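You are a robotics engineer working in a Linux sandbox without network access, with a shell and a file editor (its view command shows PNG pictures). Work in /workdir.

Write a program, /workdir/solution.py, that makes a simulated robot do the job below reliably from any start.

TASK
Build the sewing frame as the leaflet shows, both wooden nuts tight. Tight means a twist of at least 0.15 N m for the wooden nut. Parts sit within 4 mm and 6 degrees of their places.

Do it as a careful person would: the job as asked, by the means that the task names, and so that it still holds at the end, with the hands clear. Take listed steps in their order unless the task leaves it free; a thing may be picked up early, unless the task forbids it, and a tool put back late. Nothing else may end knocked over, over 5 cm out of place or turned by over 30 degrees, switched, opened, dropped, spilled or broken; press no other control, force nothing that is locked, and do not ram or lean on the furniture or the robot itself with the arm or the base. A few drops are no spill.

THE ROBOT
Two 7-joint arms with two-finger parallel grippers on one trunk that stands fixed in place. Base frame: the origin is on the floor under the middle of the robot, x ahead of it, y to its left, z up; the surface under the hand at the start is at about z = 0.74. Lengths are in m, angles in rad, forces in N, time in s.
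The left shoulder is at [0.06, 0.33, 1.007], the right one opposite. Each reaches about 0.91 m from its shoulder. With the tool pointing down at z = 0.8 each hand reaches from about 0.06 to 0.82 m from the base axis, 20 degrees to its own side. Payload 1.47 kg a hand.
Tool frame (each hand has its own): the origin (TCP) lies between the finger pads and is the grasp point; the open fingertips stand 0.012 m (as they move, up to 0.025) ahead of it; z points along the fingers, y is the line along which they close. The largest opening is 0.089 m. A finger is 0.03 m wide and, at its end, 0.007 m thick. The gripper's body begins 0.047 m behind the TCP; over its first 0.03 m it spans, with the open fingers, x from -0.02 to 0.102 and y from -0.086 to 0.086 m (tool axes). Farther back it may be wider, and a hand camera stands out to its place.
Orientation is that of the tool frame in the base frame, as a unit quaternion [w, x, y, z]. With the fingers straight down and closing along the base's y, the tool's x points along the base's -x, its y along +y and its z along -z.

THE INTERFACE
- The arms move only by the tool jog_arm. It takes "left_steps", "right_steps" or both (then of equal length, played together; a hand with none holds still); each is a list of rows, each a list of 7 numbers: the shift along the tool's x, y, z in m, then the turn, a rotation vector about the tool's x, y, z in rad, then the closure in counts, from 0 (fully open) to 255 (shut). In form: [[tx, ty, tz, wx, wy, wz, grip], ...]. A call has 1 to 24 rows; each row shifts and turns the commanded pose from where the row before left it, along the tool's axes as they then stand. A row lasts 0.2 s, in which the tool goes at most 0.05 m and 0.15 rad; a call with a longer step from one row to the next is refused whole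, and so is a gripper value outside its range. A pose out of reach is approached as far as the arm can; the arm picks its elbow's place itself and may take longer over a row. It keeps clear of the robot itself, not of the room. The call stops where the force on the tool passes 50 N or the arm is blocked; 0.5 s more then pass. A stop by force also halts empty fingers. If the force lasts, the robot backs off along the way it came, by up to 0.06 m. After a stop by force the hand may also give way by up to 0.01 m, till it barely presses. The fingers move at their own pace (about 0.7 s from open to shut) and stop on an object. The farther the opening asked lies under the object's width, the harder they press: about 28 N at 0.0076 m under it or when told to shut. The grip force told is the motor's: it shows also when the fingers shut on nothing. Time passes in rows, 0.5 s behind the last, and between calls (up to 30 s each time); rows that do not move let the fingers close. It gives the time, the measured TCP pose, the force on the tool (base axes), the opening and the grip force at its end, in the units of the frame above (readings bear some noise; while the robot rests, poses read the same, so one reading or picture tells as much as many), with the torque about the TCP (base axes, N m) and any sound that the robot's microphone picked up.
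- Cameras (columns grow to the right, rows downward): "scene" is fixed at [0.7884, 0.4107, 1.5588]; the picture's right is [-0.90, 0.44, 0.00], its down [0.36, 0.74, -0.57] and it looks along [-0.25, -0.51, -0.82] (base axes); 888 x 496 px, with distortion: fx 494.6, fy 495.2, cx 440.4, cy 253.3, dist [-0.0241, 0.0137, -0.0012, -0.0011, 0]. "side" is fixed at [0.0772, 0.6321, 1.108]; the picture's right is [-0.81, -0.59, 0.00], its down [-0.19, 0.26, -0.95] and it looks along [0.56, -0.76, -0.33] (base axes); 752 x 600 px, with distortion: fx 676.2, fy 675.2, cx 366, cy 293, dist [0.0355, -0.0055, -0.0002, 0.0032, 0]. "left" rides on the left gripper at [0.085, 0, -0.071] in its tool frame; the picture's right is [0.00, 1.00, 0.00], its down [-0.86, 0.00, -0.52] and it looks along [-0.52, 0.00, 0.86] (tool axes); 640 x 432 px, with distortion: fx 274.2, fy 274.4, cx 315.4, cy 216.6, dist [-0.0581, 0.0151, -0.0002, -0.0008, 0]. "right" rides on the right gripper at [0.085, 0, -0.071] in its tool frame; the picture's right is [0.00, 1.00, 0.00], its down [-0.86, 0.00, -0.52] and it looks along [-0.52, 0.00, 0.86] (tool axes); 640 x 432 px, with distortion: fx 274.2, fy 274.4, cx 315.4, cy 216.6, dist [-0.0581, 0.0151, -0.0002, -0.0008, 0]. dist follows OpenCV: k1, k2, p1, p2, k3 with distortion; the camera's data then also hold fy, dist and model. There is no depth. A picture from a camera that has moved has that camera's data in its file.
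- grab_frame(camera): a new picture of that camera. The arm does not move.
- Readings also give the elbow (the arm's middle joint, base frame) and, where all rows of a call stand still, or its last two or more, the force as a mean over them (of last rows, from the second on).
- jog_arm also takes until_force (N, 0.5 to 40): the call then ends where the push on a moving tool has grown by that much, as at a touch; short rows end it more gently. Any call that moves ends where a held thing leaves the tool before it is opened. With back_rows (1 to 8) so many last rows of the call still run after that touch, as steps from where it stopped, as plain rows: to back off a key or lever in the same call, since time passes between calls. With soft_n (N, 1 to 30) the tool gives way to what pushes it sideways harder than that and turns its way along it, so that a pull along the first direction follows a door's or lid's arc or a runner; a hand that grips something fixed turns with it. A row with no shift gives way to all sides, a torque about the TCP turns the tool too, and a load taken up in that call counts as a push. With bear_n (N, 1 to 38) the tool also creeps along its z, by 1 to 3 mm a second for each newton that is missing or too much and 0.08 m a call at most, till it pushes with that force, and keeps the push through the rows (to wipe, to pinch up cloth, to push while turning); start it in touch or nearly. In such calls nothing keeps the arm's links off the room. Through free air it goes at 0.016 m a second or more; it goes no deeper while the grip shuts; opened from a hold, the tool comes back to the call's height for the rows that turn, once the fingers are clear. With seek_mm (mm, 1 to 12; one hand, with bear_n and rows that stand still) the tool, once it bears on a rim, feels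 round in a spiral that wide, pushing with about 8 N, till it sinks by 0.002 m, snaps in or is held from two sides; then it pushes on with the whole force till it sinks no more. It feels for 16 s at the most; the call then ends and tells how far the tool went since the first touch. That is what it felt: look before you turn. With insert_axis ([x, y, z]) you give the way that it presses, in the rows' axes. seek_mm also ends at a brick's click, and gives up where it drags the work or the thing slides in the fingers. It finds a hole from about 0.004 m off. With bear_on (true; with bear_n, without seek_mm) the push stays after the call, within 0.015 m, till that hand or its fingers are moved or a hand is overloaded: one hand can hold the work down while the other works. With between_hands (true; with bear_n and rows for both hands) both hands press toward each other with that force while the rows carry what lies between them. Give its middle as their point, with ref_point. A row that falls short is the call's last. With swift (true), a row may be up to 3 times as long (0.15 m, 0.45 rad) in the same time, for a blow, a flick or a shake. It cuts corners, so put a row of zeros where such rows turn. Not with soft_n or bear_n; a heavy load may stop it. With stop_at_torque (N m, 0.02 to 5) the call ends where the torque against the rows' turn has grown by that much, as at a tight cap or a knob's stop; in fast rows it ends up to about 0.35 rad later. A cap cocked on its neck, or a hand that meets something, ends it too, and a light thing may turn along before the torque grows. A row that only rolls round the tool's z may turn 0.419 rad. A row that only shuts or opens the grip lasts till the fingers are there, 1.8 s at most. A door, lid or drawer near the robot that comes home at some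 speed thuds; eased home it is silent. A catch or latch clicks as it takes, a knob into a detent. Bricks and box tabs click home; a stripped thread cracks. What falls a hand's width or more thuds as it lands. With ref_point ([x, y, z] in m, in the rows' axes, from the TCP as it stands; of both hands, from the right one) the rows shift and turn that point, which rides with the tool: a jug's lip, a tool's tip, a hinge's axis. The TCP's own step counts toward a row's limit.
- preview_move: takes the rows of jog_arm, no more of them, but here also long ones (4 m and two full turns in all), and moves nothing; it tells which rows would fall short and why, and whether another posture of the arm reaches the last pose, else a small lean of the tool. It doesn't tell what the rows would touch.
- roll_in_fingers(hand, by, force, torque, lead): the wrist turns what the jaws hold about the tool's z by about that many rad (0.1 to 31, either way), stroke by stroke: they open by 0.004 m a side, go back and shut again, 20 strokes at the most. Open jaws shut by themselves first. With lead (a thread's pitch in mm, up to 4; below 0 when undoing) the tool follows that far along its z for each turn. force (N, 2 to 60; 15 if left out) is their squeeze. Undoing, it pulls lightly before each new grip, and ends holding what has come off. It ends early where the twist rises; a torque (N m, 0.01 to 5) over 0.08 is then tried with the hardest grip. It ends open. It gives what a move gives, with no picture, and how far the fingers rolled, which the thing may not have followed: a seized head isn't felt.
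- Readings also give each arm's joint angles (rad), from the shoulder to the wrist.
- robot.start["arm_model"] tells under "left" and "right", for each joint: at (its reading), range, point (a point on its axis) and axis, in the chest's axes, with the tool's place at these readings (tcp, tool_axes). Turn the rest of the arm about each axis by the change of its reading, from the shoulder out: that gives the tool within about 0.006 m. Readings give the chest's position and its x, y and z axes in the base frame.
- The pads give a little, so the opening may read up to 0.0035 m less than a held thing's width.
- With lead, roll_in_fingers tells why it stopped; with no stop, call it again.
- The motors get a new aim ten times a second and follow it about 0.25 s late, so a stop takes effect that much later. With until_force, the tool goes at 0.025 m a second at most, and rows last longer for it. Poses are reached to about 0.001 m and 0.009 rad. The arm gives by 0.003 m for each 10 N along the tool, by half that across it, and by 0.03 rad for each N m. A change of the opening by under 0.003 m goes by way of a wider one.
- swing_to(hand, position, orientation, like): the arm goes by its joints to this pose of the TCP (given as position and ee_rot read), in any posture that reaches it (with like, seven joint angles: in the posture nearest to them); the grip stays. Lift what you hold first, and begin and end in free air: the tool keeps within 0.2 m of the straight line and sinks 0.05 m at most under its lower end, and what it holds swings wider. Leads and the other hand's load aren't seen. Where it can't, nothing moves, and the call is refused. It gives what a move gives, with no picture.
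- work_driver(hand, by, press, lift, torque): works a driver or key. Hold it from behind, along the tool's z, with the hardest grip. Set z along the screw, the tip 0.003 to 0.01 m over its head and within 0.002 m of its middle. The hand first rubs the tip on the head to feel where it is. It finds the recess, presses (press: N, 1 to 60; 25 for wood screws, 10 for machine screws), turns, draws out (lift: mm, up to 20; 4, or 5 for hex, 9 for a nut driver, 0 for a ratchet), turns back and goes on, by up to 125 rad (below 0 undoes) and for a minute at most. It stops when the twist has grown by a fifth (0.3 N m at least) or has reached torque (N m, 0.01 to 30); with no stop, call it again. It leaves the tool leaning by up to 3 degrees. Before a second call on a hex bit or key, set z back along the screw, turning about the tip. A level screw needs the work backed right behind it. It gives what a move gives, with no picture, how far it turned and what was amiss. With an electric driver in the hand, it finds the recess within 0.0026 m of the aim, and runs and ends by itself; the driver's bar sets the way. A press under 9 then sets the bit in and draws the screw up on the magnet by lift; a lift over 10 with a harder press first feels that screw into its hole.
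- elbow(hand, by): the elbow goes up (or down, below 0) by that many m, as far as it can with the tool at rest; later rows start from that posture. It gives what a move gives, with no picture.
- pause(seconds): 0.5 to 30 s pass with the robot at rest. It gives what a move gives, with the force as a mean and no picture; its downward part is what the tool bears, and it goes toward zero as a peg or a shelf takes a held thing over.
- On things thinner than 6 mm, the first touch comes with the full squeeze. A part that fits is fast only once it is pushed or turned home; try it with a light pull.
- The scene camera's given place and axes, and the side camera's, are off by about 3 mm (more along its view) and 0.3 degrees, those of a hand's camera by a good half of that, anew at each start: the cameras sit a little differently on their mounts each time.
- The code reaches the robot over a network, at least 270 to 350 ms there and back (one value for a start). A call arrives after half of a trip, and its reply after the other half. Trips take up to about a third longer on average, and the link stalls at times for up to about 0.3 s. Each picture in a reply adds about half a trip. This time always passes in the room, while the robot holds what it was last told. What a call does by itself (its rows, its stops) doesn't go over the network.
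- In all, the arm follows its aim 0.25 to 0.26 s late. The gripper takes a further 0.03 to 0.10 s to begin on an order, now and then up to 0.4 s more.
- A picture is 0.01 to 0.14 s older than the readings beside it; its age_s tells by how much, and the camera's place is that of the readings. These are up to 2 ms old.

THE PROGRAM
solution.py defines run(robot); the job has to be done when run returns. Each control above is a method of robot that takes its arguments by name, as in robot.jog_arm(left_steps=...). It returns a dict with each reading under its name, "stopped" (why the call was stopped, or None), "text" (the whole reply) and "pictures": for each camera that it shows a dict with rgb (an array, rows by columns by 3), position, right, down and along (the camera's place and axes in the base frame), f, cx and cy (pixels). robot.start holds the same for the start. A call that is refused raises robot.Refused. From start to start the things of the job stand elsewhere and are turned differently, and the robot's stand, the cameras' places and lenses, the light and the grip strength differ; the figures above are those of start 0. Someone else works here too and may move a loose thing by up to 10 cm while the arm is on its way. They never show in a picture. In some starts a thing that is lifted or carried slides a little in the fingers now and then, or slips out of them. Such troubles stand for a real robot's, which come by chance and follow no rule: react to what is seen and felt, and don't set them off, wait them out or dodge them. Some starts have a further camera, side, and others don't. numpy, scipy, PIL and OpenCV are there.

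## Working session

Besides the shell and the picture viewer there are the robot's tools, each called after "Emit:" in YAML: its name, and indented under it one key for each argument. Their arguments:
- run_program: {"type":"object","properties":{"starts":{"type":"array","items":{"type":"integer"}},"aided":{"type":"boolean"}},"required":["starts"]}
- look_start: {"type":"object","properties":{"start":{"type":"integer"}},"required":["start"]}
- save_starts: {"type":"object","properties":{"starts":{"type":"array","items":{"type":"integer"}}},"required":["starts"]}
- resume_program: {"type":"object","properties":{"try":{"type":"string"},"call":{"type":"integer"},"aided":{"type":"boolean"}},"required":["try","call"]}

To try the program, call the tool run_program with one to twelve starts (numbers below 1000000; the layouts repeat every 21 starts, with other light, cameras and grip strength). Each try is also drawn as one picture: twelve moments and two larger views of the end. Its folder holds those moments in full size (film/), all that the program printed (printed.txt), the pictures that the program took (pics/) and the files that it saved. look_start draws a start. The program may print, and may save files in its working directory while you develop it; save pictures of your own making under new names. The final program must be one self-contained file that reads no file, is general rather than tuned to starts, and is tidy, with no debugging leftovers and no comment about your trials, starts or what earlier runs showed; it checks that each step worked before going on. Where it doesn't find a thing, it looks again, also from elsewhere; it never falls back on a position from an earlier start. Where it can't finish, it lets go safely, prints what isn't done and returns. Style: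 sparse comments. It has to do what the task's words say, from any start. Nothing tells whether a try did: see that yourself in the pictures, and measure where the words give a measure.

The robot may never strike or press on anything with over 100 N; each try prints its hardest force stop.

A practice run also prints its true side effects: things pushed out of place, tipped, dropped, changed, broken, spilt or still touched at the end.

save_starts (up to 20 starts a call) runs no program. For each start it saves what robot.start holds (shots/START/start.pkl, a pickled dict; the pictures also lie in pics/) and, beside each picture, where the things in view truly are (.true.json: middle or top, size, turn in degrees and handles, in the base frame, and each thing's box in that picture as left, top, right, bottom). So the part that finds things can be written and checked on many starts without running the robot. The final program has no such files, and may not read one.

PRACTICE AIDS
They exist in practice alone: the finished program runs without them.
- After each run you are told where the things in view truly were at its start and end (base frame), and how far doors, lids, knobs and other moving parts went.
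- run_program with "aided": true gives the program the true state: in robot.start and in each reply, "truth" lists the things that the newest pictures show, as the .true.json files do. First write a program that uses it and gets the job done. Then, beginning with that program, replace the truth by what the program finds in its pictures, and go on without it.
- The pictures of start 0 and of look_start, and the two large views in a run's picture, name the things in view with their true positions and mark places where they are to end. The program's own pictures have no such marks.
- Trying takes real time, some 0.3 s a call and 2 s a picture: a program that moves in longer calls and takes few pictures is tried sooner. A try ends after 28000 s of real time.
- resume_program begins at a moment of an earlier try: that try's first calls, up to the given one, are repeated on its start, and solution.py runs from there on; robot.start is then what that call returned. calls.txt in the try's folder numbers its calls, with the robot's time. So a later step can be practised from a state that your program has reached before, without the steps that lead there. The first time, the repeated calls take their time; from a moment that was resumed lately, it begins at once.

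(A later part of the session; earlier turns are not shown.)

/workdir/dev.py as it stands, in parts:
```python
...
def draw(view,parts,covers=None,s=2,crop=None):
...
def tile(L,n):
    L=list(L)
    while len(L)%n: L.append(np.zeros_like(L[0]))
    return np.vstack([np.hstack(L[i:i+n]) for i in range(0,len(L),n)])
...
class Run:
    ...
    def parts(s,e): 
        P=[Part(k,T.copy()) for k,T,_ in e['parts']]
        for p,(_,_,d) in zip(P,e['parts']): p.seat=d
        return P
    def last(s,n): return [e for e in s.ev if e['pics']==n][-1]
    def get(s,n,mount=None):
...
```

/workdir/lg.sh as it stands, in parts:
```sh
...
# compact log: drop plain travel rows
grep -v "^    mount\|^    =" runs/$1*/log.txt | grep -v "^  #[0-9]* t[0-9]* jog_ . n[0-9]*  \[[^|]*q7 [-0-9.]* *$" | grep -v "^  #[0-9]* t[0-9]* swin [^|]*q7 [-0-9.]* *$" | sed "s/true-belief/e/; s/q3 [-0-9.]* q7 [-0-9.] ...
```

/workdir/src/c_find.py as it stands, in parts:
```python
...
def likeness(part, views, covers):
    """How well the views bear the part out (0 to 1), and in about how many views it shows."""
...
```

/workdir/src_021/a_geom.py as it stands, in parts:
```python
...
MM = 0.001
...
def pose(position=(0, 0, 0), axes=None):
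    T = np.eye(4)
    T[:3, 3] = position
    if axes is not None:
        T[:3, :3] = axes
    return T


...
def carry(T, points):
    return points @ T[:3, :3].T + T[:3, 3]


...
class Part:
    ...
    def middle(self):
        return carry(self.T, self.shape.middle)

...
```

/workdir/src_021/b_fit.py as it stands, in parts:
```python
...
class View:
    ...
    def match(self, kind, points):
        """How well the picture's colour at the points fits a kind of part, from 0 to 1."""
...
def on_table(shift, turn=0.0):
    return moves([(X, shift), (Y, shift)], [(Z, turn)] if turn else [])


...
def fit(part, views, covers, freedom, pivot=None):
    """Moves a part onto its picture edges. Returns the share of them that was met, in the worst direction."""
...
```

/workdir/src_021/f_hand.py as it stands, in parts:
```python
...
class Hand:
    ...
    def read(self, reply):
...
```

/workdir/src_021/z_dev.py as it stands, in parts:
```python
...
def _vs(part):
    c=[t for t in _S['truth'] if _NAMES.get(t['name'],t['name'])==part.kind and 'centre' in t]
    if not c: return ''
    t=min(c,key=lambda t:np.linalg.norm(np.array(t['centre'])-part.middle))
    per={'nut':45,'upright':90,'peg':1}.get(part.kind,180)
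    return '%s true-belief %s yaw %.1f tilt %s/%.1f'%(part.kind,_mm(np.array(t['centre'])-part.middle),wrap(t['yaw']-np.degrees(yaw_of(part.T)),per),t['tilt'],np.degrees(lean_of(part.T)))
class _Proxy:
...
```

```bash
cd /workdir && export OMP_NUM_THREADS=1 OPENBLAS_NUM_THREADS=1 && grep -h " elbo " runs/022*/log.txt | grep -o "q3 [-0-9.]*" | awk '{a=$2<0?-$2:$2; b=int(a*10); c[b]++} END{for(i=0;i<20;i++) if(c[i]) printf "%s:%s ", i/10,c[i]; print ""}'; cat > t19.py <<'E'
from dev import *
r=Run('022_start11')
for e in r.ev:
    if e['tag']=='insert' and e['n']>240:
        P=r.parts(e); c=[p for p in P if p.kind=='crossbar'][0]
        H=[h for h in e['hands'].values() if h['load'] is not None][0]; nut=P[H['load']]
        if nut.kind!='nut': continue
        seats=[carry(c.T,np.array([s*.115,0,.016])) for s in(-1,1)]; s=min(seats,key=lambda s:np.linalg.norm(s-nut.middle))
        T=[(t['name'][:7],t['centre'],t['yaw'],t['tilt']) for t in e['truth'] if t['name'] in('wooden nut','upright','crossbar') and (np.linalg.norm(np.array(t['centre'][:2])-s[:2])<0.02 or t['name']=='crossbar')]
        print(e['n'],e['pics'],'seat',(s*1000).round(1),'nut',(nut.middle*1000).round(1),T)
E
python t19.py; grep -h -A1 "v1 moved.*nut true" runs/01[89]*/log.txt runs/02*/log.txt | grep "\] *$" | awk '{print $2,$3}' | sort | uniq -c | sort -rn | head
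```

```text
0:7 0.1:28 0.2:25 0.3:56 0.4:59 0.5:20 0.6:6 0.7:6 0.8:1 1.8:1 
256 47 seat [387.7  90.9 906. ] nut [386.4  89.8 927.5] [('upright', [0.387, 0.091, 0.836], 6.0, 0), ('crossba', [0.399, -0.023, 0.898], -84.0, 0), ('wooden ', [0.387, 0.09, 0.928], -24.0, 1)]
277 51 seat [387.6  91.9 906. ] nut [386.7  93.4 931.1] [('upright', [0.387, 0.091, 0.836], 6.0, 0), ('crossba', [0.399, -0.022, 0.898], -84.0, 0), ('wooden ', [0.389, 0.094, 0.931], -24.0, 1)]
296 55 seat [387.6  92.4 906. ] nut [386.9  90.7 931. ] [('upright', [0.387, 0.092, 0.836], 6.0, 0), ('crossba', [0.399, -0.022, 0.898], -84.0, 0), ('wooden ', [0.389, 0.092, 0.931], -24.0, 1)]
315 59 seat [387.4  92.4 906. ] nut [387.3  88.9 930.7] [('upright', [0.386, 0.091, 0.836], 6.0, 0), ('crossba', [0.399, -0.022, 0.898], -84.0, 0), ('wooden ', [0.389, 0.09, 0.931], -24.0, 2)]
333 63 seat [387.2  92.2 906. ] nut [391.1  91.5 930.8] [('upright', [0.387, 0.091, 0.836], 6.0, 0), ('crossba', [0.399, -0.022, 0.898], -84.0, 0), ('wooden ', [0.393, 0.092, 0.931], -25.0, 0)]
457 87 seat [388.1  91.5 906. ] nut [388.5  90.  931.9] [('upright', [0.387, 0.091, 0.836], 6.0, 0), ('crossba', [0.399, -0.023, 0.898], -84.0, 0), ('wooden ', [0.389, 0.089, 0.931], -68.0, 1)]
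479 91 seat [388.1  91.6 906. ] nut [389.4  91.1 930.8] [('upright', [0.387, 0.091, 0.836], 6.0, 0), ('crossba', [0.399, -0.023, 0.898], -84.0, 0), ('wooden ', [0.389, 0.093, 0.931], -68.0, 1)]
488 95 seat [388.4  91.6 906. ] nut [388.9  92.8 923.1] [('upright', [0.387, 0.093, 0.836], 6.0, 1), ('crossba', [0.4, -0.021, 0.898], -84.0, 0), ('wooden ', [0.388, 0.094, 0.923], -68.0, 1)]
553 105 seat [ 411.2 -137.   906. ] nut [ 411.  -137.6  923.3] [('upright', [0.41, -0.137, 0.836], -174.0, 0), ('crossba', [0.399, -0.022, 0.898], -84.0, 0), ('wooden ', [0.41, -0.137, 0.923], 82.0, 0)]
     36 1.00 l0.00
      1 0.99 l0.99
      1 0.99 l0.25
      1 0.82 l0.80
      1 0.77 l0.59
      1 0.64 l0.60
      1 0.63 l0.57
      1 0.51 l0.49
      1 0.25 l0.17
```

```bash
cd /workdir && grep -h "^  #\(24[2-9]\|25[0-7]\|26[5-9]\|27[0-8]\|48[3-8]\) " runs/022_start11/log.txt | sed "s/{'bear_n.*}/press/; s/stopped in row/row/; s/(right hand): the force.*//; s/{'until_force': 5}/u5/" | cut -c1-150
```

```text
  #242 pic47 right
  #243 t505 jog_ r n1  [388.2 90.4 973.1] F[-0.3, -0.5, 0.6] M[-0.01, 0.01, 0.0] w39.5 q3 -0.27 q7 0.9 
  #244 t508 jog_ r n7 u5 [387.0 89.8 953.5] F[0.5, 0.1, -1.1] M[0.01, 0.02, 0.01] w39.5 q3 -0.33 q7 0.9 
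  #245 t509 jog_ r n1  [387.8 91.5 953.7] F[-0.3, 0.2, -0.3] M[-0.02, -0.02, 0.02] w39.5 q3 -0.33 q7 0.9 
  #246 t511 jog_ r n13 u5 [387.6 92.1 950.6] F[0.1, 1.3, 0.5] M[-0.02, 0.02, 0.04] w39.5 q3 -0.33 q7 0.9 row 6 
  #247 t513 jog_ r n8 press [388.7 92.7 950.5] F[-0.7, -1.3, 7.0] M[-0.03, 0.06, 0.02] w39.5 q3 -0.33 q7 0.9 
  #248 t514 jog_ r n1  [388.9 92.3 950.5] F[0.0, -0.1, 4.2] M[-0.02, 0.02, -0.01] w39.5 q3 -0.32 q7 0.9 
  #249 t515 jog_ r n1  [387.8 91.2 950.6] F[0.6, 1.2, 5.0] M[0.01, 0.0, -0.01] w39.5 q3 -0.32 q7 0.9 
  #250 t517 jog_ r n11 u5 [388.0 90.9 950.6] F[0.4, -0.2, 0.9] M[0.03, 0.0, -0.02] w39.5 q3 -0.32 q7 0.9 row 5 
  #251 t519 jog_ r n8 press [388.0 90.7 950.4] F[-0.2, -0.4, 8.2] M[0.0, 0.06, 0.01] w39.5 q3 -0.32 q7 0.9 
  #252 t520 jog_ r n1  [387.7 90.7 950.3] F[-0.1, -0.2, 3.4] M[-0.01, 0.04, 0.02] w39.5 q3 -0.32 q7 0.9 
  #253 t522 jog_ r n1  [387.3 90.7 950.3] F[-0.2, -0.1, 3.1] M[-0.02, 0.05, 0.0] w39.5 q3 -0.32 q7 0.9 
  #254 t523 jog_ r n11 u5 [387.0 90.3 950.4] F[0.3, 0.7, 0.5] M[-0.05, -0.01, 0.0] w39.5 q3 -0.31 q7 0.9 row 4 
  #255 t526 jog_ r n8 press [387.1 90.5 950.3] F[0.7, -0.5, 5.4] M[0.05, 0.02, 0.0] w39.5 q3 -0.31 q7 0.9 
  #256 t527 jog_ r n1  [386.1 89.8 947.3] F[-0.7, 0.1, -0.4] M[0.02, -0.04, -0.01] w39.5 q3 -0.31 q7 0.9 
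  #257 pic48 right
  #265 t540 jog_ r n1  [388.5 95.0 971.4] F[-0.3, 0.7, -0.4] M[-0.01, 0.03, 0.02] w39.5 q3 -0.30 q7 0.9 
  #266 t542 jog_ r n7 u5 [387.9 92.4 952.8] F[-0.8, 0.0, 0.1] M[0.01, -0.04, -0.03] w39.5 q3 -0.30 q7 0.9 
  #267 t545 jog_ r n13 u5 [389.1 92.9 950.4] F[-0.3, -0.3, 0.5] M[0.0, 0.0, -0.02] w39.5 q3 -0.30 q7 0.9 row 7 
  #268 t547 jog_ r n8 press [389.6 93.4 950.6] F[-1.4, -0.7, 6.9] M[-0.03, 0.08, -0.01] w39.5 q3 -0.30 q7 0.9 
  #269 t548 jog_ r n1  [389.0 92.7 950.6] F[0.3, 0.0, 3.4] M[-0.02, 0.0, -0.04] w39.5 q3 -0.29 q7 0.9 
  #270 t549 jog_ r n1  [387.3 92.7 950.7] F[0.5, 0.5, 3.5] M[-0.03, 0.0, 0.05] w39.5 q3 -0.29 q7 0.9 
  #271 t551 jog_ r n11 u5 [387.4 92.4 950.6] F[-0.3, 0.3, 0.5] M[0.0, 0.01, 0.0] w39.5 q3 -0.29 q7 0.9 row 4 
  #272 t553 jog_ r n8 press [387.4 92.7 950.6] F[-0.2, -1.0, 6.8] M[-0.03, 0.0, 0.0] w39.5 q3 -0.29 q7 0.9 
  #273 t554 jog_ r n1  [386.6 92.5 950.3] F[1.2, 0.3, 3.7] M[0.04, 0.0, -0.01] w39.5 q3 -0.29 q7 0.9 
  #274 t555 jog_ r n1  [386.9 93.8 950.7] F[-0.2, -0.1, 3.9] M[-0.01, 0.01, 0.01] w39.5 q3 -0.29 q7 0.9 
  #275 t557 jog_ r n11 u5 [387.2 94.2 950.7] F[-0.3, 0.2, 0.2] M[0.0, -0.01, -0.03] w39.5 q3 -0.28 q7 0.9 row 3 
  #276 t560 jog_ r n8 press [387.2 94.6 950.5] F[-0.3, -0.4, 8.4] M[-0.04, 0.07, 0.0] w39.5 q3 -0.28 q7 0.9 
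  #277 t560 jog_ r n1  [386.9 94.2 950.5] F[-0.6, 0.4, 4.1] M[-0.02, 0.02, 0.02] w39.5 q3 -0.28 q7 0.9 
  #278 pic52 right
  #483 pic94 right
  #484 pic95 left
  #485 t928 jog_ r n1  [387.8 90.3 969.2] F[-0.6, 0.7, -0.6] M[-0.01, 0.01, 0.0] w39.7 q3 -0.17 q7 -0.7 
  #486 t930 jog_ r n7 u5 [387.1 92.0 949.1] F[0.3, -0.2, -0.2] M[0.04, 0.0, 0.01] w39.7 q3 -0.17 q7 -0.7 
  #487 t931 jog_ r n1  [388.9 93.0 949.1] F[-0.2, -0.3, 0.9] M[-0.01, -0.01, 0.03] w39.7 q3 -0.17 q7 -0.7 
  #488 t934 jog_ r n9 u5 [388.3 94.6 943.8] F[-0.1, -0.1, 1.0] M[0.03, 0.07, 0.02] w39.7 q3 -0.16 q7 -0.7 row 8 
```

```bash
cd /workdir && grep -B8 -A1 -m1 "TROUBLE" runs/022_start13/log.txt | sed "s/true-belief/e/" | cut -c1-190; echo ====; grep -B26 -m1 "TROUBLE" runs/022_start17/log.txt | sed "s/true-belief/e/; s/{'bear_n.*}/press/; s/ M\[[^]]*\]//; s/stopped in row/row/; s/(.* hand): the force.*//" | cut -c1-150; grep -A14 -m1 "TROUBLE" runs/022_start17/log.txt | grep -v "^  #" | sed "s/true-belief/e/" | cut -c1-150
```

```text
  #182 t368 jog_ r n24  [485.8 162.2 816.7] F[-0.6, 0.6, -0.3] M[0.01, 0.01, -0.01] w53.3 q3 0.46 q7 0.9 
  #183 t370 elbo r n0 {'by': 0.2} [486.0 162.1 817.3] F[-0.2, 0.3, -0.8] M[-0.01, -0.01, 0.0] w53.3 q3 0.31 q7 0.8 
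  #184 t371 swin r n0  [484.8 163.3 816.9] F[-0.5, 0.6, -0.4] M[0.01, 0.02, -0.02] w53.3 q3 0.01 q7 0.7 
  #185 pic36 right
    fit 0.99 l0.99 v1 moved [-0.0 -0.5 0.0] [ 0.   0.  -1.5] nut e [0.4 -0.2 0.0] yaw -0.7 tilt 0/0.0
  #186 t372 jog_ r n1  [484.5 163.1 802.5] F[-0.3, 1.1, 0.7] M[-0.01, 0.04, 0.03] w53.3 q3 0.01 q7 0.7 
  #187 t376 jog_ r n12 {'until_force': 5} [483.8 162.8 767.4] F[0.1, -0.9, 1.7] M[0.05, 0.03, 0.02] w53.3 q3 0.01 q7 0.7 
  #188 t377 jog_ r n1  [484.0 163.3 766.6] F[-0.8, 0.2, 0.4] M[0.0, 0.01, 0.01] w0.1 q3 0.01 q7 0.7 
< TROUBLE take the fingers missed the nut nut e [-27.6 46.8 0.0] yaw -4.7 tilt 0/0.0
> let_go  
====
    held upright e [0.2 -1.7 0.0] yaw -2.2 tilt 0/0.2
    fit 0.99 l0.98 v1 moved [-1.0 1.6 0.0] [ 0.  0. -0.] bed e [-0.2 -1.6 0.0] yaw -0.1 tilt 0/0.0
  #117 t229 jog_ r n12  [353.5 -136.1 913.0] F[-0.3, 0.1, 0.3] w19.0 q3 1.23 q7 1.2 
  #118 t231 elbo r n0 {'by': 0.2} [353.4 -136.1 913.4] F[0.2, 0.3, 0.5] w19.0 q3 0.58 q7 1.9 
  #119 t233 jog_ r n3  [371.4 -84.0 867.1] F[0.2, 0.4, 0.0] w19.0 q3 0.89 q7 2.5 
  #120 t234 elbo r n0 {'by': 0.2} [371.9 -84.2 867.1] F[0.3, -0.6, 0.8] w19.0 q3 0.89 q7 2.5 
  #121 t236 swin r n0  [370.8 -83.6 868.3] F[0.0, 0.5, 0.5] w19.0 q3 0.90 q7 2.5 
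  #122 pic22 right
    fit 0.60 l0.67 v1 moved [-0.3 -0.9 0.0] [0. 0. 0.] bed e [0.1 -0.7 -0.0] yaw -0.1 tilt 0/0.0
    fit 0.36 l0.62 v2 moved [0.4 -0.5 0.1] [-0.3 -0.1  0. ] upright e [-0.1 -1.2 -0.1] yaw -2.2 tilt 0/0.1
    fit 0.36 l0.62 v2 moved [0.4 -0.5 0.2] [-0.2 -0.1  0. ] upright e [-0.2 -1.1 -0.2] yaw -2.2 tilt 0/0.1
    fit 0.53 l0.63 v2 moved [0.4 -0.6 0.5] [-0.2 -0.1  0. ] upright e [-0.2 -1.1 -0.5] yaw -2.2 tilt 0/0.0
> insert upright[487.1 -126.8 892.1] 
  #123 t238 jog_ l n1  [485.3 -126.2 960.8] F[-0.8, -0.3, -0.5] w11.3 q3 0.07 q7 -0.5 
  #124 t240 jog_ l n7 {'until_force': 5} [485.9 -126.5 940.5] F[-0.4, -0.4, -0.7] w11.3 q3 0.08 q7 -0.5 
  #125 t241 jog_ l n1  [485.4 -124.9 941.8] F[0.4, 0.5, -0.5] w11.3 q3 0.08 q7 -0.5 
  #126 t244 jog_ l n22 {'until_force': 5} [485.5 -125.1 936.5] F[0.0, -0.2, 0.0] w11.3 q3 0.08 q7 -0.5 row 7 
  #127 t246 jog_ l n8 press [485.0 -125.3 928.6] F[0.4, -1.4, -1.5] w11.3 q3 0.07 q7 -0.5 
< insert upright e [-0.0 -2.1 -0.2] yaw -2.4 tilt 0/0.5 False
  #128 pic23 left
    held upright e [0.6 -3.0 0.2] yaw -3.4 tilt 0/0.8
  #129 pic24 right
    fit 0.17 l0.59 v2 moved [0.4 -2.3 0.2] [-0.9 -0.2 -0. ] upright e [0.2 -0.7 0.1] yaw -3.4 tilt 0/0.3
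    fit 0.17 l0.59 v2 moved [0.4 -2.3 0.2] [-0.9 -0.3 -0. ] upright e [0.2 -0.7 0.0] yaw -3.4 tilt 0/0.3
    fit 0.17 l0.58 v2 moved [0.4 -2.3 0.1] [-0.9 -0.2 -0. ] upright e [0.2 -0.7 0.1] yaw -3.4 tilt 0/0.3
    fit 0.61 l0.62 v2 moved [0.0 -0.0 0.0] [0. 0. 0.] upright e [-0.0 -0.5 10.7] yaw -25.0 tilt 0/179.1
< TROUBLE put the upright sits askew in the fingers upright e [-0.0 -0.5 10.7] yaw -25.0 tilt 0/179.1
< TROUBLE put the upright sits askew in the fingers upright e [-0.0 -0.5 10.7] yaw -25.0 tilt 0/179.1
> let_go  
< let_go  
> let_go upright[485.0 -125.5 838.3] 
> set_down upright[484.6 -127.7 878.5] 
< TROUBLE set_down no free path upright e [0.4 0.7 9.5] yaw -24.0 tilt 1/179.2
> set_down upright[484.6 -127.7 878.5] 
< TROUBLE set_down no free path upright e [0.4 0.7 9.5] yaw -24.0 tilt 1/179.2
> set_down upright[484.6 -127.7 878.5] 
```

```bash
cd /workdir && export OMP_NUM_THREADS=1 OPENBLAS_NUM_THREADS=1 && python - <<'E'
import glob,re,collections
D=collections.defaultdict(list); B=collections.defaultdict(list)
for f in sorted(glob.glob('runs/01[89]*/log.txt')+glob.glob('runs/02*/log.txt')):
    L=open(f).read().split('\n'); mode=None
    for l in L:
        if l.startswith('> take'): mode=l.split()[2].split('[')[0]; tgt=D
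        elif l.startswith('> put'): mode='base'; tgt=B
        elif l.startswith('<'): mode=None
        n=re.match(r'    fit ([\d.]+) l([\d.]+) v1 moved .*\] (\w+) true-belief \[(.*?)\] yaw (\S+)',l)
        if n and mode and (n[3]==mode or mode=='base' and n[3] in('bed','crossbar')):
            e=[float(x) for x in n[4].split()]
            tgt[n[3]].append((float(n[1]),float(n[2]),round((e[0]**2+e[1]**2)**.5,1),f[5:8]+f[14:16])); mode=None
for T in (D,B):
  for k,v in T.items():
    v.sort(key=lambda t:t[0]*t[1]); print(k,len(v),' '.join('%.2f/%.2f e%.0f'%t[:3] for t in v[:9]), '| big:',[t for t in v if t[2]>2.6 and t[0]>.26 and t[1]>.36])
E
cat > t19.py <<'E'
from dev import *
import sys
ims=[]
for run in ('022_start11','022_start9','022_start12','022_start3','022_start18','022_start14'):
    r=Run(run); k=0
    for e in r.pics:
        H=e['hands'][e['tag'][4:]]
        if H['load'] is None: continue
        v,P=r.get(e['pics'])
        if v.load.kind!='nut' or v.load.middle[2]<0.95 or k>2: continue
        k+=1
        P=r.parts(r.last(e['pics'])); c=[p for p in P if p.kind=='crossbar'][0]
        s=min((c.T@pose((a*.115,0,.016)) for a in(-1,1)),key=lambda s:np.linalg.norm(s[:3,3]-v.load.middle))
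        st=Part('stud',s); cov=[p for p in P if p.kind!='upright']
        sup=fit(st,[v],cov,on_table(2.5*MM)); u=min((t for t in e['truth'] if t['name']=='upright'),key=lambda t:np.linalg.norm(np.array(t['centre'][:2])-s[:2,3]))
        print(run,e['pics'],'%.2f l%.2f'%(sup,likeness(st,[v],cov)[0]),'moved',((st.T-s)[:2,3]*1000).round(1),'upright-stud',((u['centre'][:2]-st.T[:2,3])*1000).round(1),'upright-seat',((u['centre'][:2]-s[:2,3])*1000).round(1))
        ims.append(draw(v,[st],cov,4,(st.middle,100)))
cv2.imwrite('v/a.png',tile(ims[:14],7))
E
python t19.py
```

```text
strip 30 0.86/0.95 e0 0.99/0.88 e1 0.99/0.88 e1 0.99/0.89 e0 0.99/0.90 e1 0.93/0.99 e0 0.94/0.99 e1 0.95/0.99 e1 0.98/0.99 e1 | big: []
key 79 0.43/0.47 e0 0.43/0.49 e5 0.53/0.47 e8 0.52/0.60 e1 0.50/0.64 e2 0.57/0.71 e0 0.49/0.83 e1 0.51/0.82 e3 0.60/0.76 e0 | big: [(0.43, 0.49, 5.1, '02214'), (0.53, 0.47, 7.6, '0203/'), (0.51, 0.82, 2.9, '02010'), (0.54, 0.85, 3.1, '0187/'), (0.55, 0.9, 2.9, '02212'), (0.55, 0.91, 3.1, '02213')]
upright 51 0.32/0.66 e1 0.56/0.69 e0 0.60/0.67 e1 0.58/0.71 e1 0.73/0.63 e1 0.73/0.64 e1 0.75/0.63 e1 0.76/0.63 e1 0.79/0.61 e1 | big: []
crossbar 34 0.32/0.39 e63 0.99/0.60 e1 0.75/0.90 e0 0.77/0.92 e1 0.78/0.95 e1 0.78/0.96 e1 0.78/0.96 e1 0.78/0.96 e1 0.98/0.79 e1 | big: [(0.32, 0.39, 62.7, '02219')]
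nut 111 0.11/0.26 e68 0.48/0.45 e2 0.52/0.46 e1 0.79/0.79 e0 0.79/0.87 e0 0.81/0.90 e0 0.99/0.94 e1 0.94/0.99 e1 0.97/0.97 e0 | big: []
peg 61 0.70/0.57 e0 0.84/0.52 e2 0.72/0.65 e1 0.65/0.76 e1 0.76/0.66 e2 0.89/0.57 e0 0.92/0.56 e1 0.77/0.67 e0 0.81/0.66 e0 | big: []
bed 180 0.27/0.92 e1 0.40/0.94 e1 0.76/0.72 e1 0.78/0.72 e1 0.91/0.64 e2 0.77/0.78 e0 0.81/0.79 e1 0.87/0.74 e0 0.94/0.69 e0 | big: []
crossbar 101 0.37/0.81 e0 0.61/0.51 e1 0.70/0.47 e1 0.89/0.37 e1 0.57/0.60 e1 0.54/0.65 e1 0.63/0.56 e0 0.58/0.65 e1 0.64/0.59 e1 | big: []
022_start11 47 1.00 l0.00 moved [0. 0.] upright-stud [-0.7  0.1] upright-seat [-0.7  0.1]
022_start11 50 0.83 l0.62 moved [-0.3 -0.4] upright-stud [-0.3  0.5] upright-seat [-0.7  0.1]
022_start11 54 0.56 l0.51 moved [-1.1 -1.1] upright-stud [0.6 0.1] upright-seat [-0.6 -0.9]
022_start9 37 1.00 l0.00 moved [0. 0.] upright-stud [-1.6 -1.2] upright-seat [-1.6 -1.2]
022_start9 41 1.00 l0.00 moved [0. 0.] upright-stud [1.9 0.8] upright-seat [1.9 0.8]
022_start12 47 1.00 l0.00 moved [0. 0.] upright-stud [ 0.8 -0.3] upright-seat [ 0.8 -0.3]
022_start12 51 1.00 l0.00 moved [0. 0.] upright-stud [1.  0.7] upright-seat [1.  0.7]
022_start3 46 1.00 l0.00 moved [0. 0.] upright-stud [-0.8  0.6] upright-seat [-0.8  0.6]
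022_start3 62 1.00 l0.00 moved [0. 0.] upright-stud [ 1.4 -0.8] upright-seat [ 1.4 -0.8]
022_start18 38 1.00 l0.00 moved [0. 0.] upright-stud [-0.9  0.5] upright-seat [-0.9  0.5]
022_start18 42 1.00 l0.00 moved [0. 0.] upright-stud [0.9 0.6] upright-seat [0.9 0.6]
022_start14 40 1.00 l0.00 moved [0. 0.] upright-stud [1.5 1.1] upright-seat [1.5 1.1]
022_start14 44 1.00 l0.00 moved [0. 0.] upright-stud [0.3 0.5] upright-seat [0.3 0.5]
```

View /workdir/v/a.png

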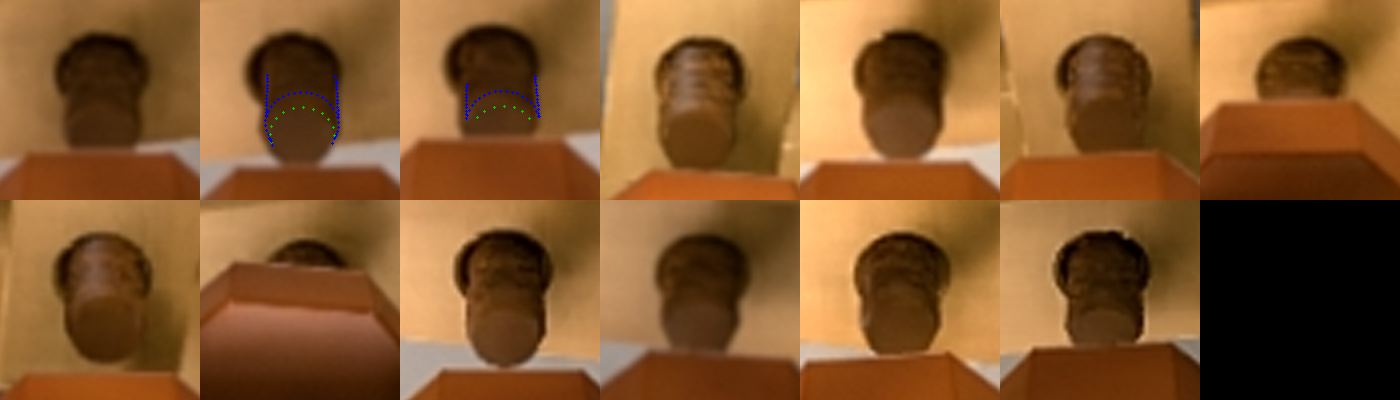

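```bash
cd /workdir && wc -l src/*.py && cat mk.sh ed.py lg.sh && cat src/a_geom.py
```

```text
  217 src/a_geom.py
  231 src/b_fit.py
  178 src/c_find.py
  186 src/d_arm.py
  135 src/e_grip.py
  172 src/f_hand.py
  322 src/g_job.py
  390 src/h_build.py
   97 src/z_dev.py
 1928 total
#!/bin/bash
# mk.sh: development build; mk.sh final: the clean file
cd /workdir
if [ "$1" = final ]; then cat src/[a-y]_*.py > solution.py; else cat src/[a-z]_*.py > solution.py; fi
python -c "import ast;ast.parse(open('solution.py').read())"
def sub(f,a,b,n=1):
    f='src/'+[x for x in __import__('os').listdir('src') if x.startswith(f)][0]
    s=open(f).read(); assert a in s,(f,a); open(f,'w').write(s.replace(a,b) if n==0 else s.replace(a,b,n))
def cut(f,a,b,new):
    f='src/'+[x for x in __import__('os').listdir('src') if x.startswith(f)][0]
    s=open(f).read(); i=s.index(a); j=s.index(b,i+1) if b else len(s); open(f,'w').write(s[:i]+new+s[j:])
#!/bin/bash
# compact log: drop plain travel rows
grep -v "^    mount\|^    =" runs/$1*/log.txt | grep -v "^  #[0-9]* t[0-9]* jog_ . n[0-9]*  \[[^|]*q7 [-0-9.]* *$" | grep -v "^  #[0-9]* t[0-9]* swin [^|]*q7 [-0-9.]* *$" | sed "s/true-belief/e/; s/q3 [-0-9.]* q7 [-0-9.]*//; s/the force on the tool changed by as much as was asked.*/touch/; s/{'until_force'://; s/jog_ //; s/stopped in row//; s/(left hand)//; s/(right hand)//; s/ M\[[^]]*\]//; s/stops so far: [0-9]* *|*//" | grep -v "^> let_go  $\|^< let_go  $\|^> inspect\|^> leave\|^< leave\|^> insert" | cut -c1-${2:-200}
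"""Builds the sewing frame: gate strip, keys, uprights, crossbar, nuts, cord pegs.

The parts are found with the hand cameras by fitting their models to picture edges.
Grips and paths are searched in a collision model of the arms and the table.
"""
import functools
import itertools
from collections import namedtuple

import cv2
import numpy as np
from scipy import linalg, ndimage, optimize
from scipy.spatial.transform import Rotation

MM = 0.001
TABLE = 0.74
STANDING = 0.7
HANDS = ("left", "right")
CHANCE = np.random.default_rng(0)
X, Y, Z = np.eye(3)


# ---------------------------------------------------------------- poses

def unit(v):
    return v / (np.linalg.norm(v, axis=-1, keepdims=True) + 1e-12)


def rotation(vector):
    return Rotation.from_rotvec(vector).as_matrix()


def rotvec(matrix):
    return Rotation.from_matrix(matrix).as_rotvec()


def pose(position=(0, 0, 0), axes=None):
    T = np.eye(4)
    T[:3, 3] = position
    if axes is not None:
        T[:3, :3] = axes
    return T


def level(x, y, z, yaw=0.0):
    return pose((x, y, z), rotation(Z * yaw))


def inverse(T):
    return pose(-T[:3, :3].T @ T[:3, 3], T[:3, :3].T)


def carry(T, points):
    return points @ T[:3, :3].T + T[:3, 3]


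def shifted(T, shift):
    return pose(T[:3, 3] + shift, T[:3, :3])


def backed(T, distance=0.06):
    return shifted(T, -distance * T[:3, 2])


def twisted(T, twist, pivot):
    turn = rotation(twist[3:])
    return pose(pivot + turn @ (T[:3, 3] - pivot) + twist[:3], turn @ T[:3, :3])


def yaw_of(T):
    return np.arctan2(T[1, 0], T[0, 0])


def lean_of(T):
    return np.arccos(np.clip(T[2, 2], -1, 1))


def wrap(angle, period=2 * np.pi):
    return (angle + period / 2) % period - period / 2


def tool_axes(yaw, lean=0.0, roll=0.0):
    """Fingers down, the camera toward yaw; lean swings the fingertips that way."""
    return rotation(Z * yaw) @ rotation(-Y * lean) @ rotation(X * roll) @ np.diag([1.0, -1, -1])


# ---------------------------------------------------------------- part models (mm)

FACETS = 20


def ring(radius, z, x=0.0, y=0.0, sides=FACETS):
    a = 2 * np.pi * np.arange(sides) / sides
    return np.c_[x + radius * np.cos(a), y + radius * np.sin(a), np.full(sides, z)] * MM


def oblong(length, width, z, x=0.0, y=0.0):
    signs = np.array([[1, 1], [-1, 1], [-1, -1], [1, -1]]) / 2
    return np.c_[signs * [length, width] + [x, y], np.full(4, z)] * MM


def box(length, width, low, high, x=0.0, y=0.0):
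    return oblong(length, width, low, x, y), oblong(length, width, high, x, y)


def lathe(*profile):
    return [(ring(*a), ring(*b)) for a, b in zip(profile, profile[1:]) if a[1] != b[1]]


class Shape:
    """Convex solids, each between two rings of corners, and the rims of holes in the top."""

    def __init__(self, solids, holes=(), spacing=2.0):
        self.solids = solids
        self.holes = holes
        self.corners = np.vstack([np.vstack(s) for s in solids])
        self.middle = (self.corners.min(0) + self.corners.max(0)) / 2
        self.size = np.ptp(self.corners, axis=0)
        self.planes = np.zeros((len(solids), FACETS + 2, 4))
        edges = []
        for k, (low, high) in enumerate(solids):
            sides = unit(np.cross(np.roll(low, -1, 0) - low, high - low))
            normals = np.vstack([sides, -Z, Z])
            offsets = np.einsum("ij,ij->i", normals, np.vstack([low, low[0], high[0]]))
            self.planes[k] = np.resize(np.c_[normals, offsets], (FACETS + 2, 4))
            for i, side in enumerate(sides):
                edges += [(low[i - 1], low[i], sides[i - 1], -Z, 0), (high[i - 1], high[i], sides[i - 1], Z, 1),
                          (low[i], high[i], sides[i - 1], side, int(len(low) < FACETS))]
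        edges += [(rim[i - 1], rim[i], Z, Z, 2) for rim in holes for i in range(len(rim))]
        rows = []
        for a, b, one, other, crease in edges:
            n = max(1, round(np.linalg.norm(b - a) / (spacing * MM)))
            rows += [np.r_[a + (b - a) * (i + 0.5) / n, unit(b - a), one, other, crease] for i in range(n)]
        self.edges = np.array(rows)


SOCKETS = [(-115, -22), (115, -22)]
KEY_SLOTS = [(-55, -10), (0, -10), (55, -10)]
GATE_SLOT = (0, -45)
PEG_HOLES = [(-55, 0), (0, 0), (55, 0)]
STUD_HOLES = [(-115, 0), (115, 0)]

SHAPES = {
    "bed": Shape([box(280, 130, 0, 30)],
                 [oblong(161.5, 15.5, 30, *GATE_SLOT)] + [oblong(19.5, 19.5, 30, *p) for p in SOCKETS]
                 + [oblong(27.5, 6.5, 30, *p) for p in KEY_SLOTS], 5),
    "crossbar": Shape([box(274, 30, 0, 16)],
                      [ring(6.7, 16, *p, 12) for p in STUD_HOLES] + [ring(4.5, 16, *p, 12) for p in PEG_HOLES], 4),
    "peg block": Shape([box(52, 270, 0, 34)], [ring(5.2, 34, 0, y, 10) for y in (22, 66, 110)], 5),
    "upright block": Shape([box(60, 140, 0, 30)], [oblong(20, 20, 30, 0, y) for y in (-40, 40)], 5),
    "book": Shape([box(52, 74, 0, 18)], spacing=4),
    "leaflet": Shape([(oblong(420, 2, 0, 0, -95), oblong(420, 2, 265, 0, 95))], spacing=8),
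    "strip": Shape([box(160, 14, 0, 22)], spacing=3),
    "key": Shape([box(26, 5, 18, 38), box(8, 5, 0, 18, -9), box(8, 5, 0, 18, 9)], spacing=1),
    "nut": Shape([(ring(20, 0, sides=8), ring(20, 14, sides=8))], [ring(6.3, 14)], 1.5),
    "peg": Shape(lathe((2.6, 0), (4, 3), (4, 26), (8, 26), (8, 42), (5, 46)), spacing=1.5),
    "tenon": Shape([box(17.3, 17.3, 1, 22)] + lathe((13.7, 22), (13.7, 30)), spacing=1),
    "stud": Shape(lathe((5.3, 0), (5.3, 15), (4.6, 18)), spacing=1),
    "upright": Shape([box(17.5, 17.5, 0, 22)] + lathe((13.8, 22), (13.8, 30), (10.8, 35), (10.8, 130), (14.8, 136),
                                                      (14.8, 142), (5.3, 142), (5.3, 173), (4.6, 176))),
}


class Part:
    def __init__(self, kind, T, shape=None):
        self.kind = kind
        self.T = T
        self.shape = shape or SHAPES[kind]
        self.seat = None
        self.merit = 0.0
        self.studied = False

    @property
    def middle(self):
        return carry(self.T, self.shape.middle)

    @property
    def lying(self):
        return self.T[2, 2] < STANDING

    def flipped(self):
        return Part(self.kind, twisted(self.T, np.r_[0, 0, 0, np.pi * self.T[:3, 0]], self.middle))

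    def planes(self):
        normals = self.shape.planes[..., :3] @ self.T[:3, :3].T
        return normals, self.shape.planes[..., 3] + normals @ self.T[:3, 3]

    def distance(self, points):
        """Distance of points from the surface (a lower bound near corners), below 0 inside."""
        normals, offsets = self.planes()
        return (points @ normals.reshape(-1, 3).T - offsets.ravel()).reshape(
            *points.shape[:-1], *offsets.shape).max(-1).min(-1)

    def hides(self, eye, points, grow):
        normals, offsets = self.planes()
        room = offsets + grow - normals @ eye
        pace = ((points - eye) @ normals.reshape(-1, 3).T).reshape(-1, *offsets.shape)
        t = room / np.where(np.abs(pace) < 1e-12, 1e-12, pace)
        enter = np.where(pace < 0, t, 0).max(-1)
        leave = np.where(pace >= 0, t, 1).min(-1)
        return (enter < np.minimum(leave, 1)).any(-1)


def fingertip(gap):
    """How far the fingertips stand ahead of the TCP."""
    return np.sqrt(0.055 ** 2 - (gap / 2 - 0.009) ** 2) - 0.030


def finger_shape(gap):
    tip, half = fingertip(gap) / MM, gap / 2 / MM
    solids = [box(50, 110, -100, -44)]
    for s in (-1, 1):
        solids += [box(31, 6, tip - 38, tip, 0, s * (half + 3)),
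                   (oblong(20, 16, tip - 38, 0, s * (half + 8)), oblong(18, 13, tip - 10, 0, s * (half + 6.5))),
                   (oblong(30, 40 + half / 2, tip - 72, 0, s * (20 + half * 0.75)),
                    oblong(30, 20, tip - 38, 0, s * (half + 11)))]
    return Shape(solids, spacing=100)
```

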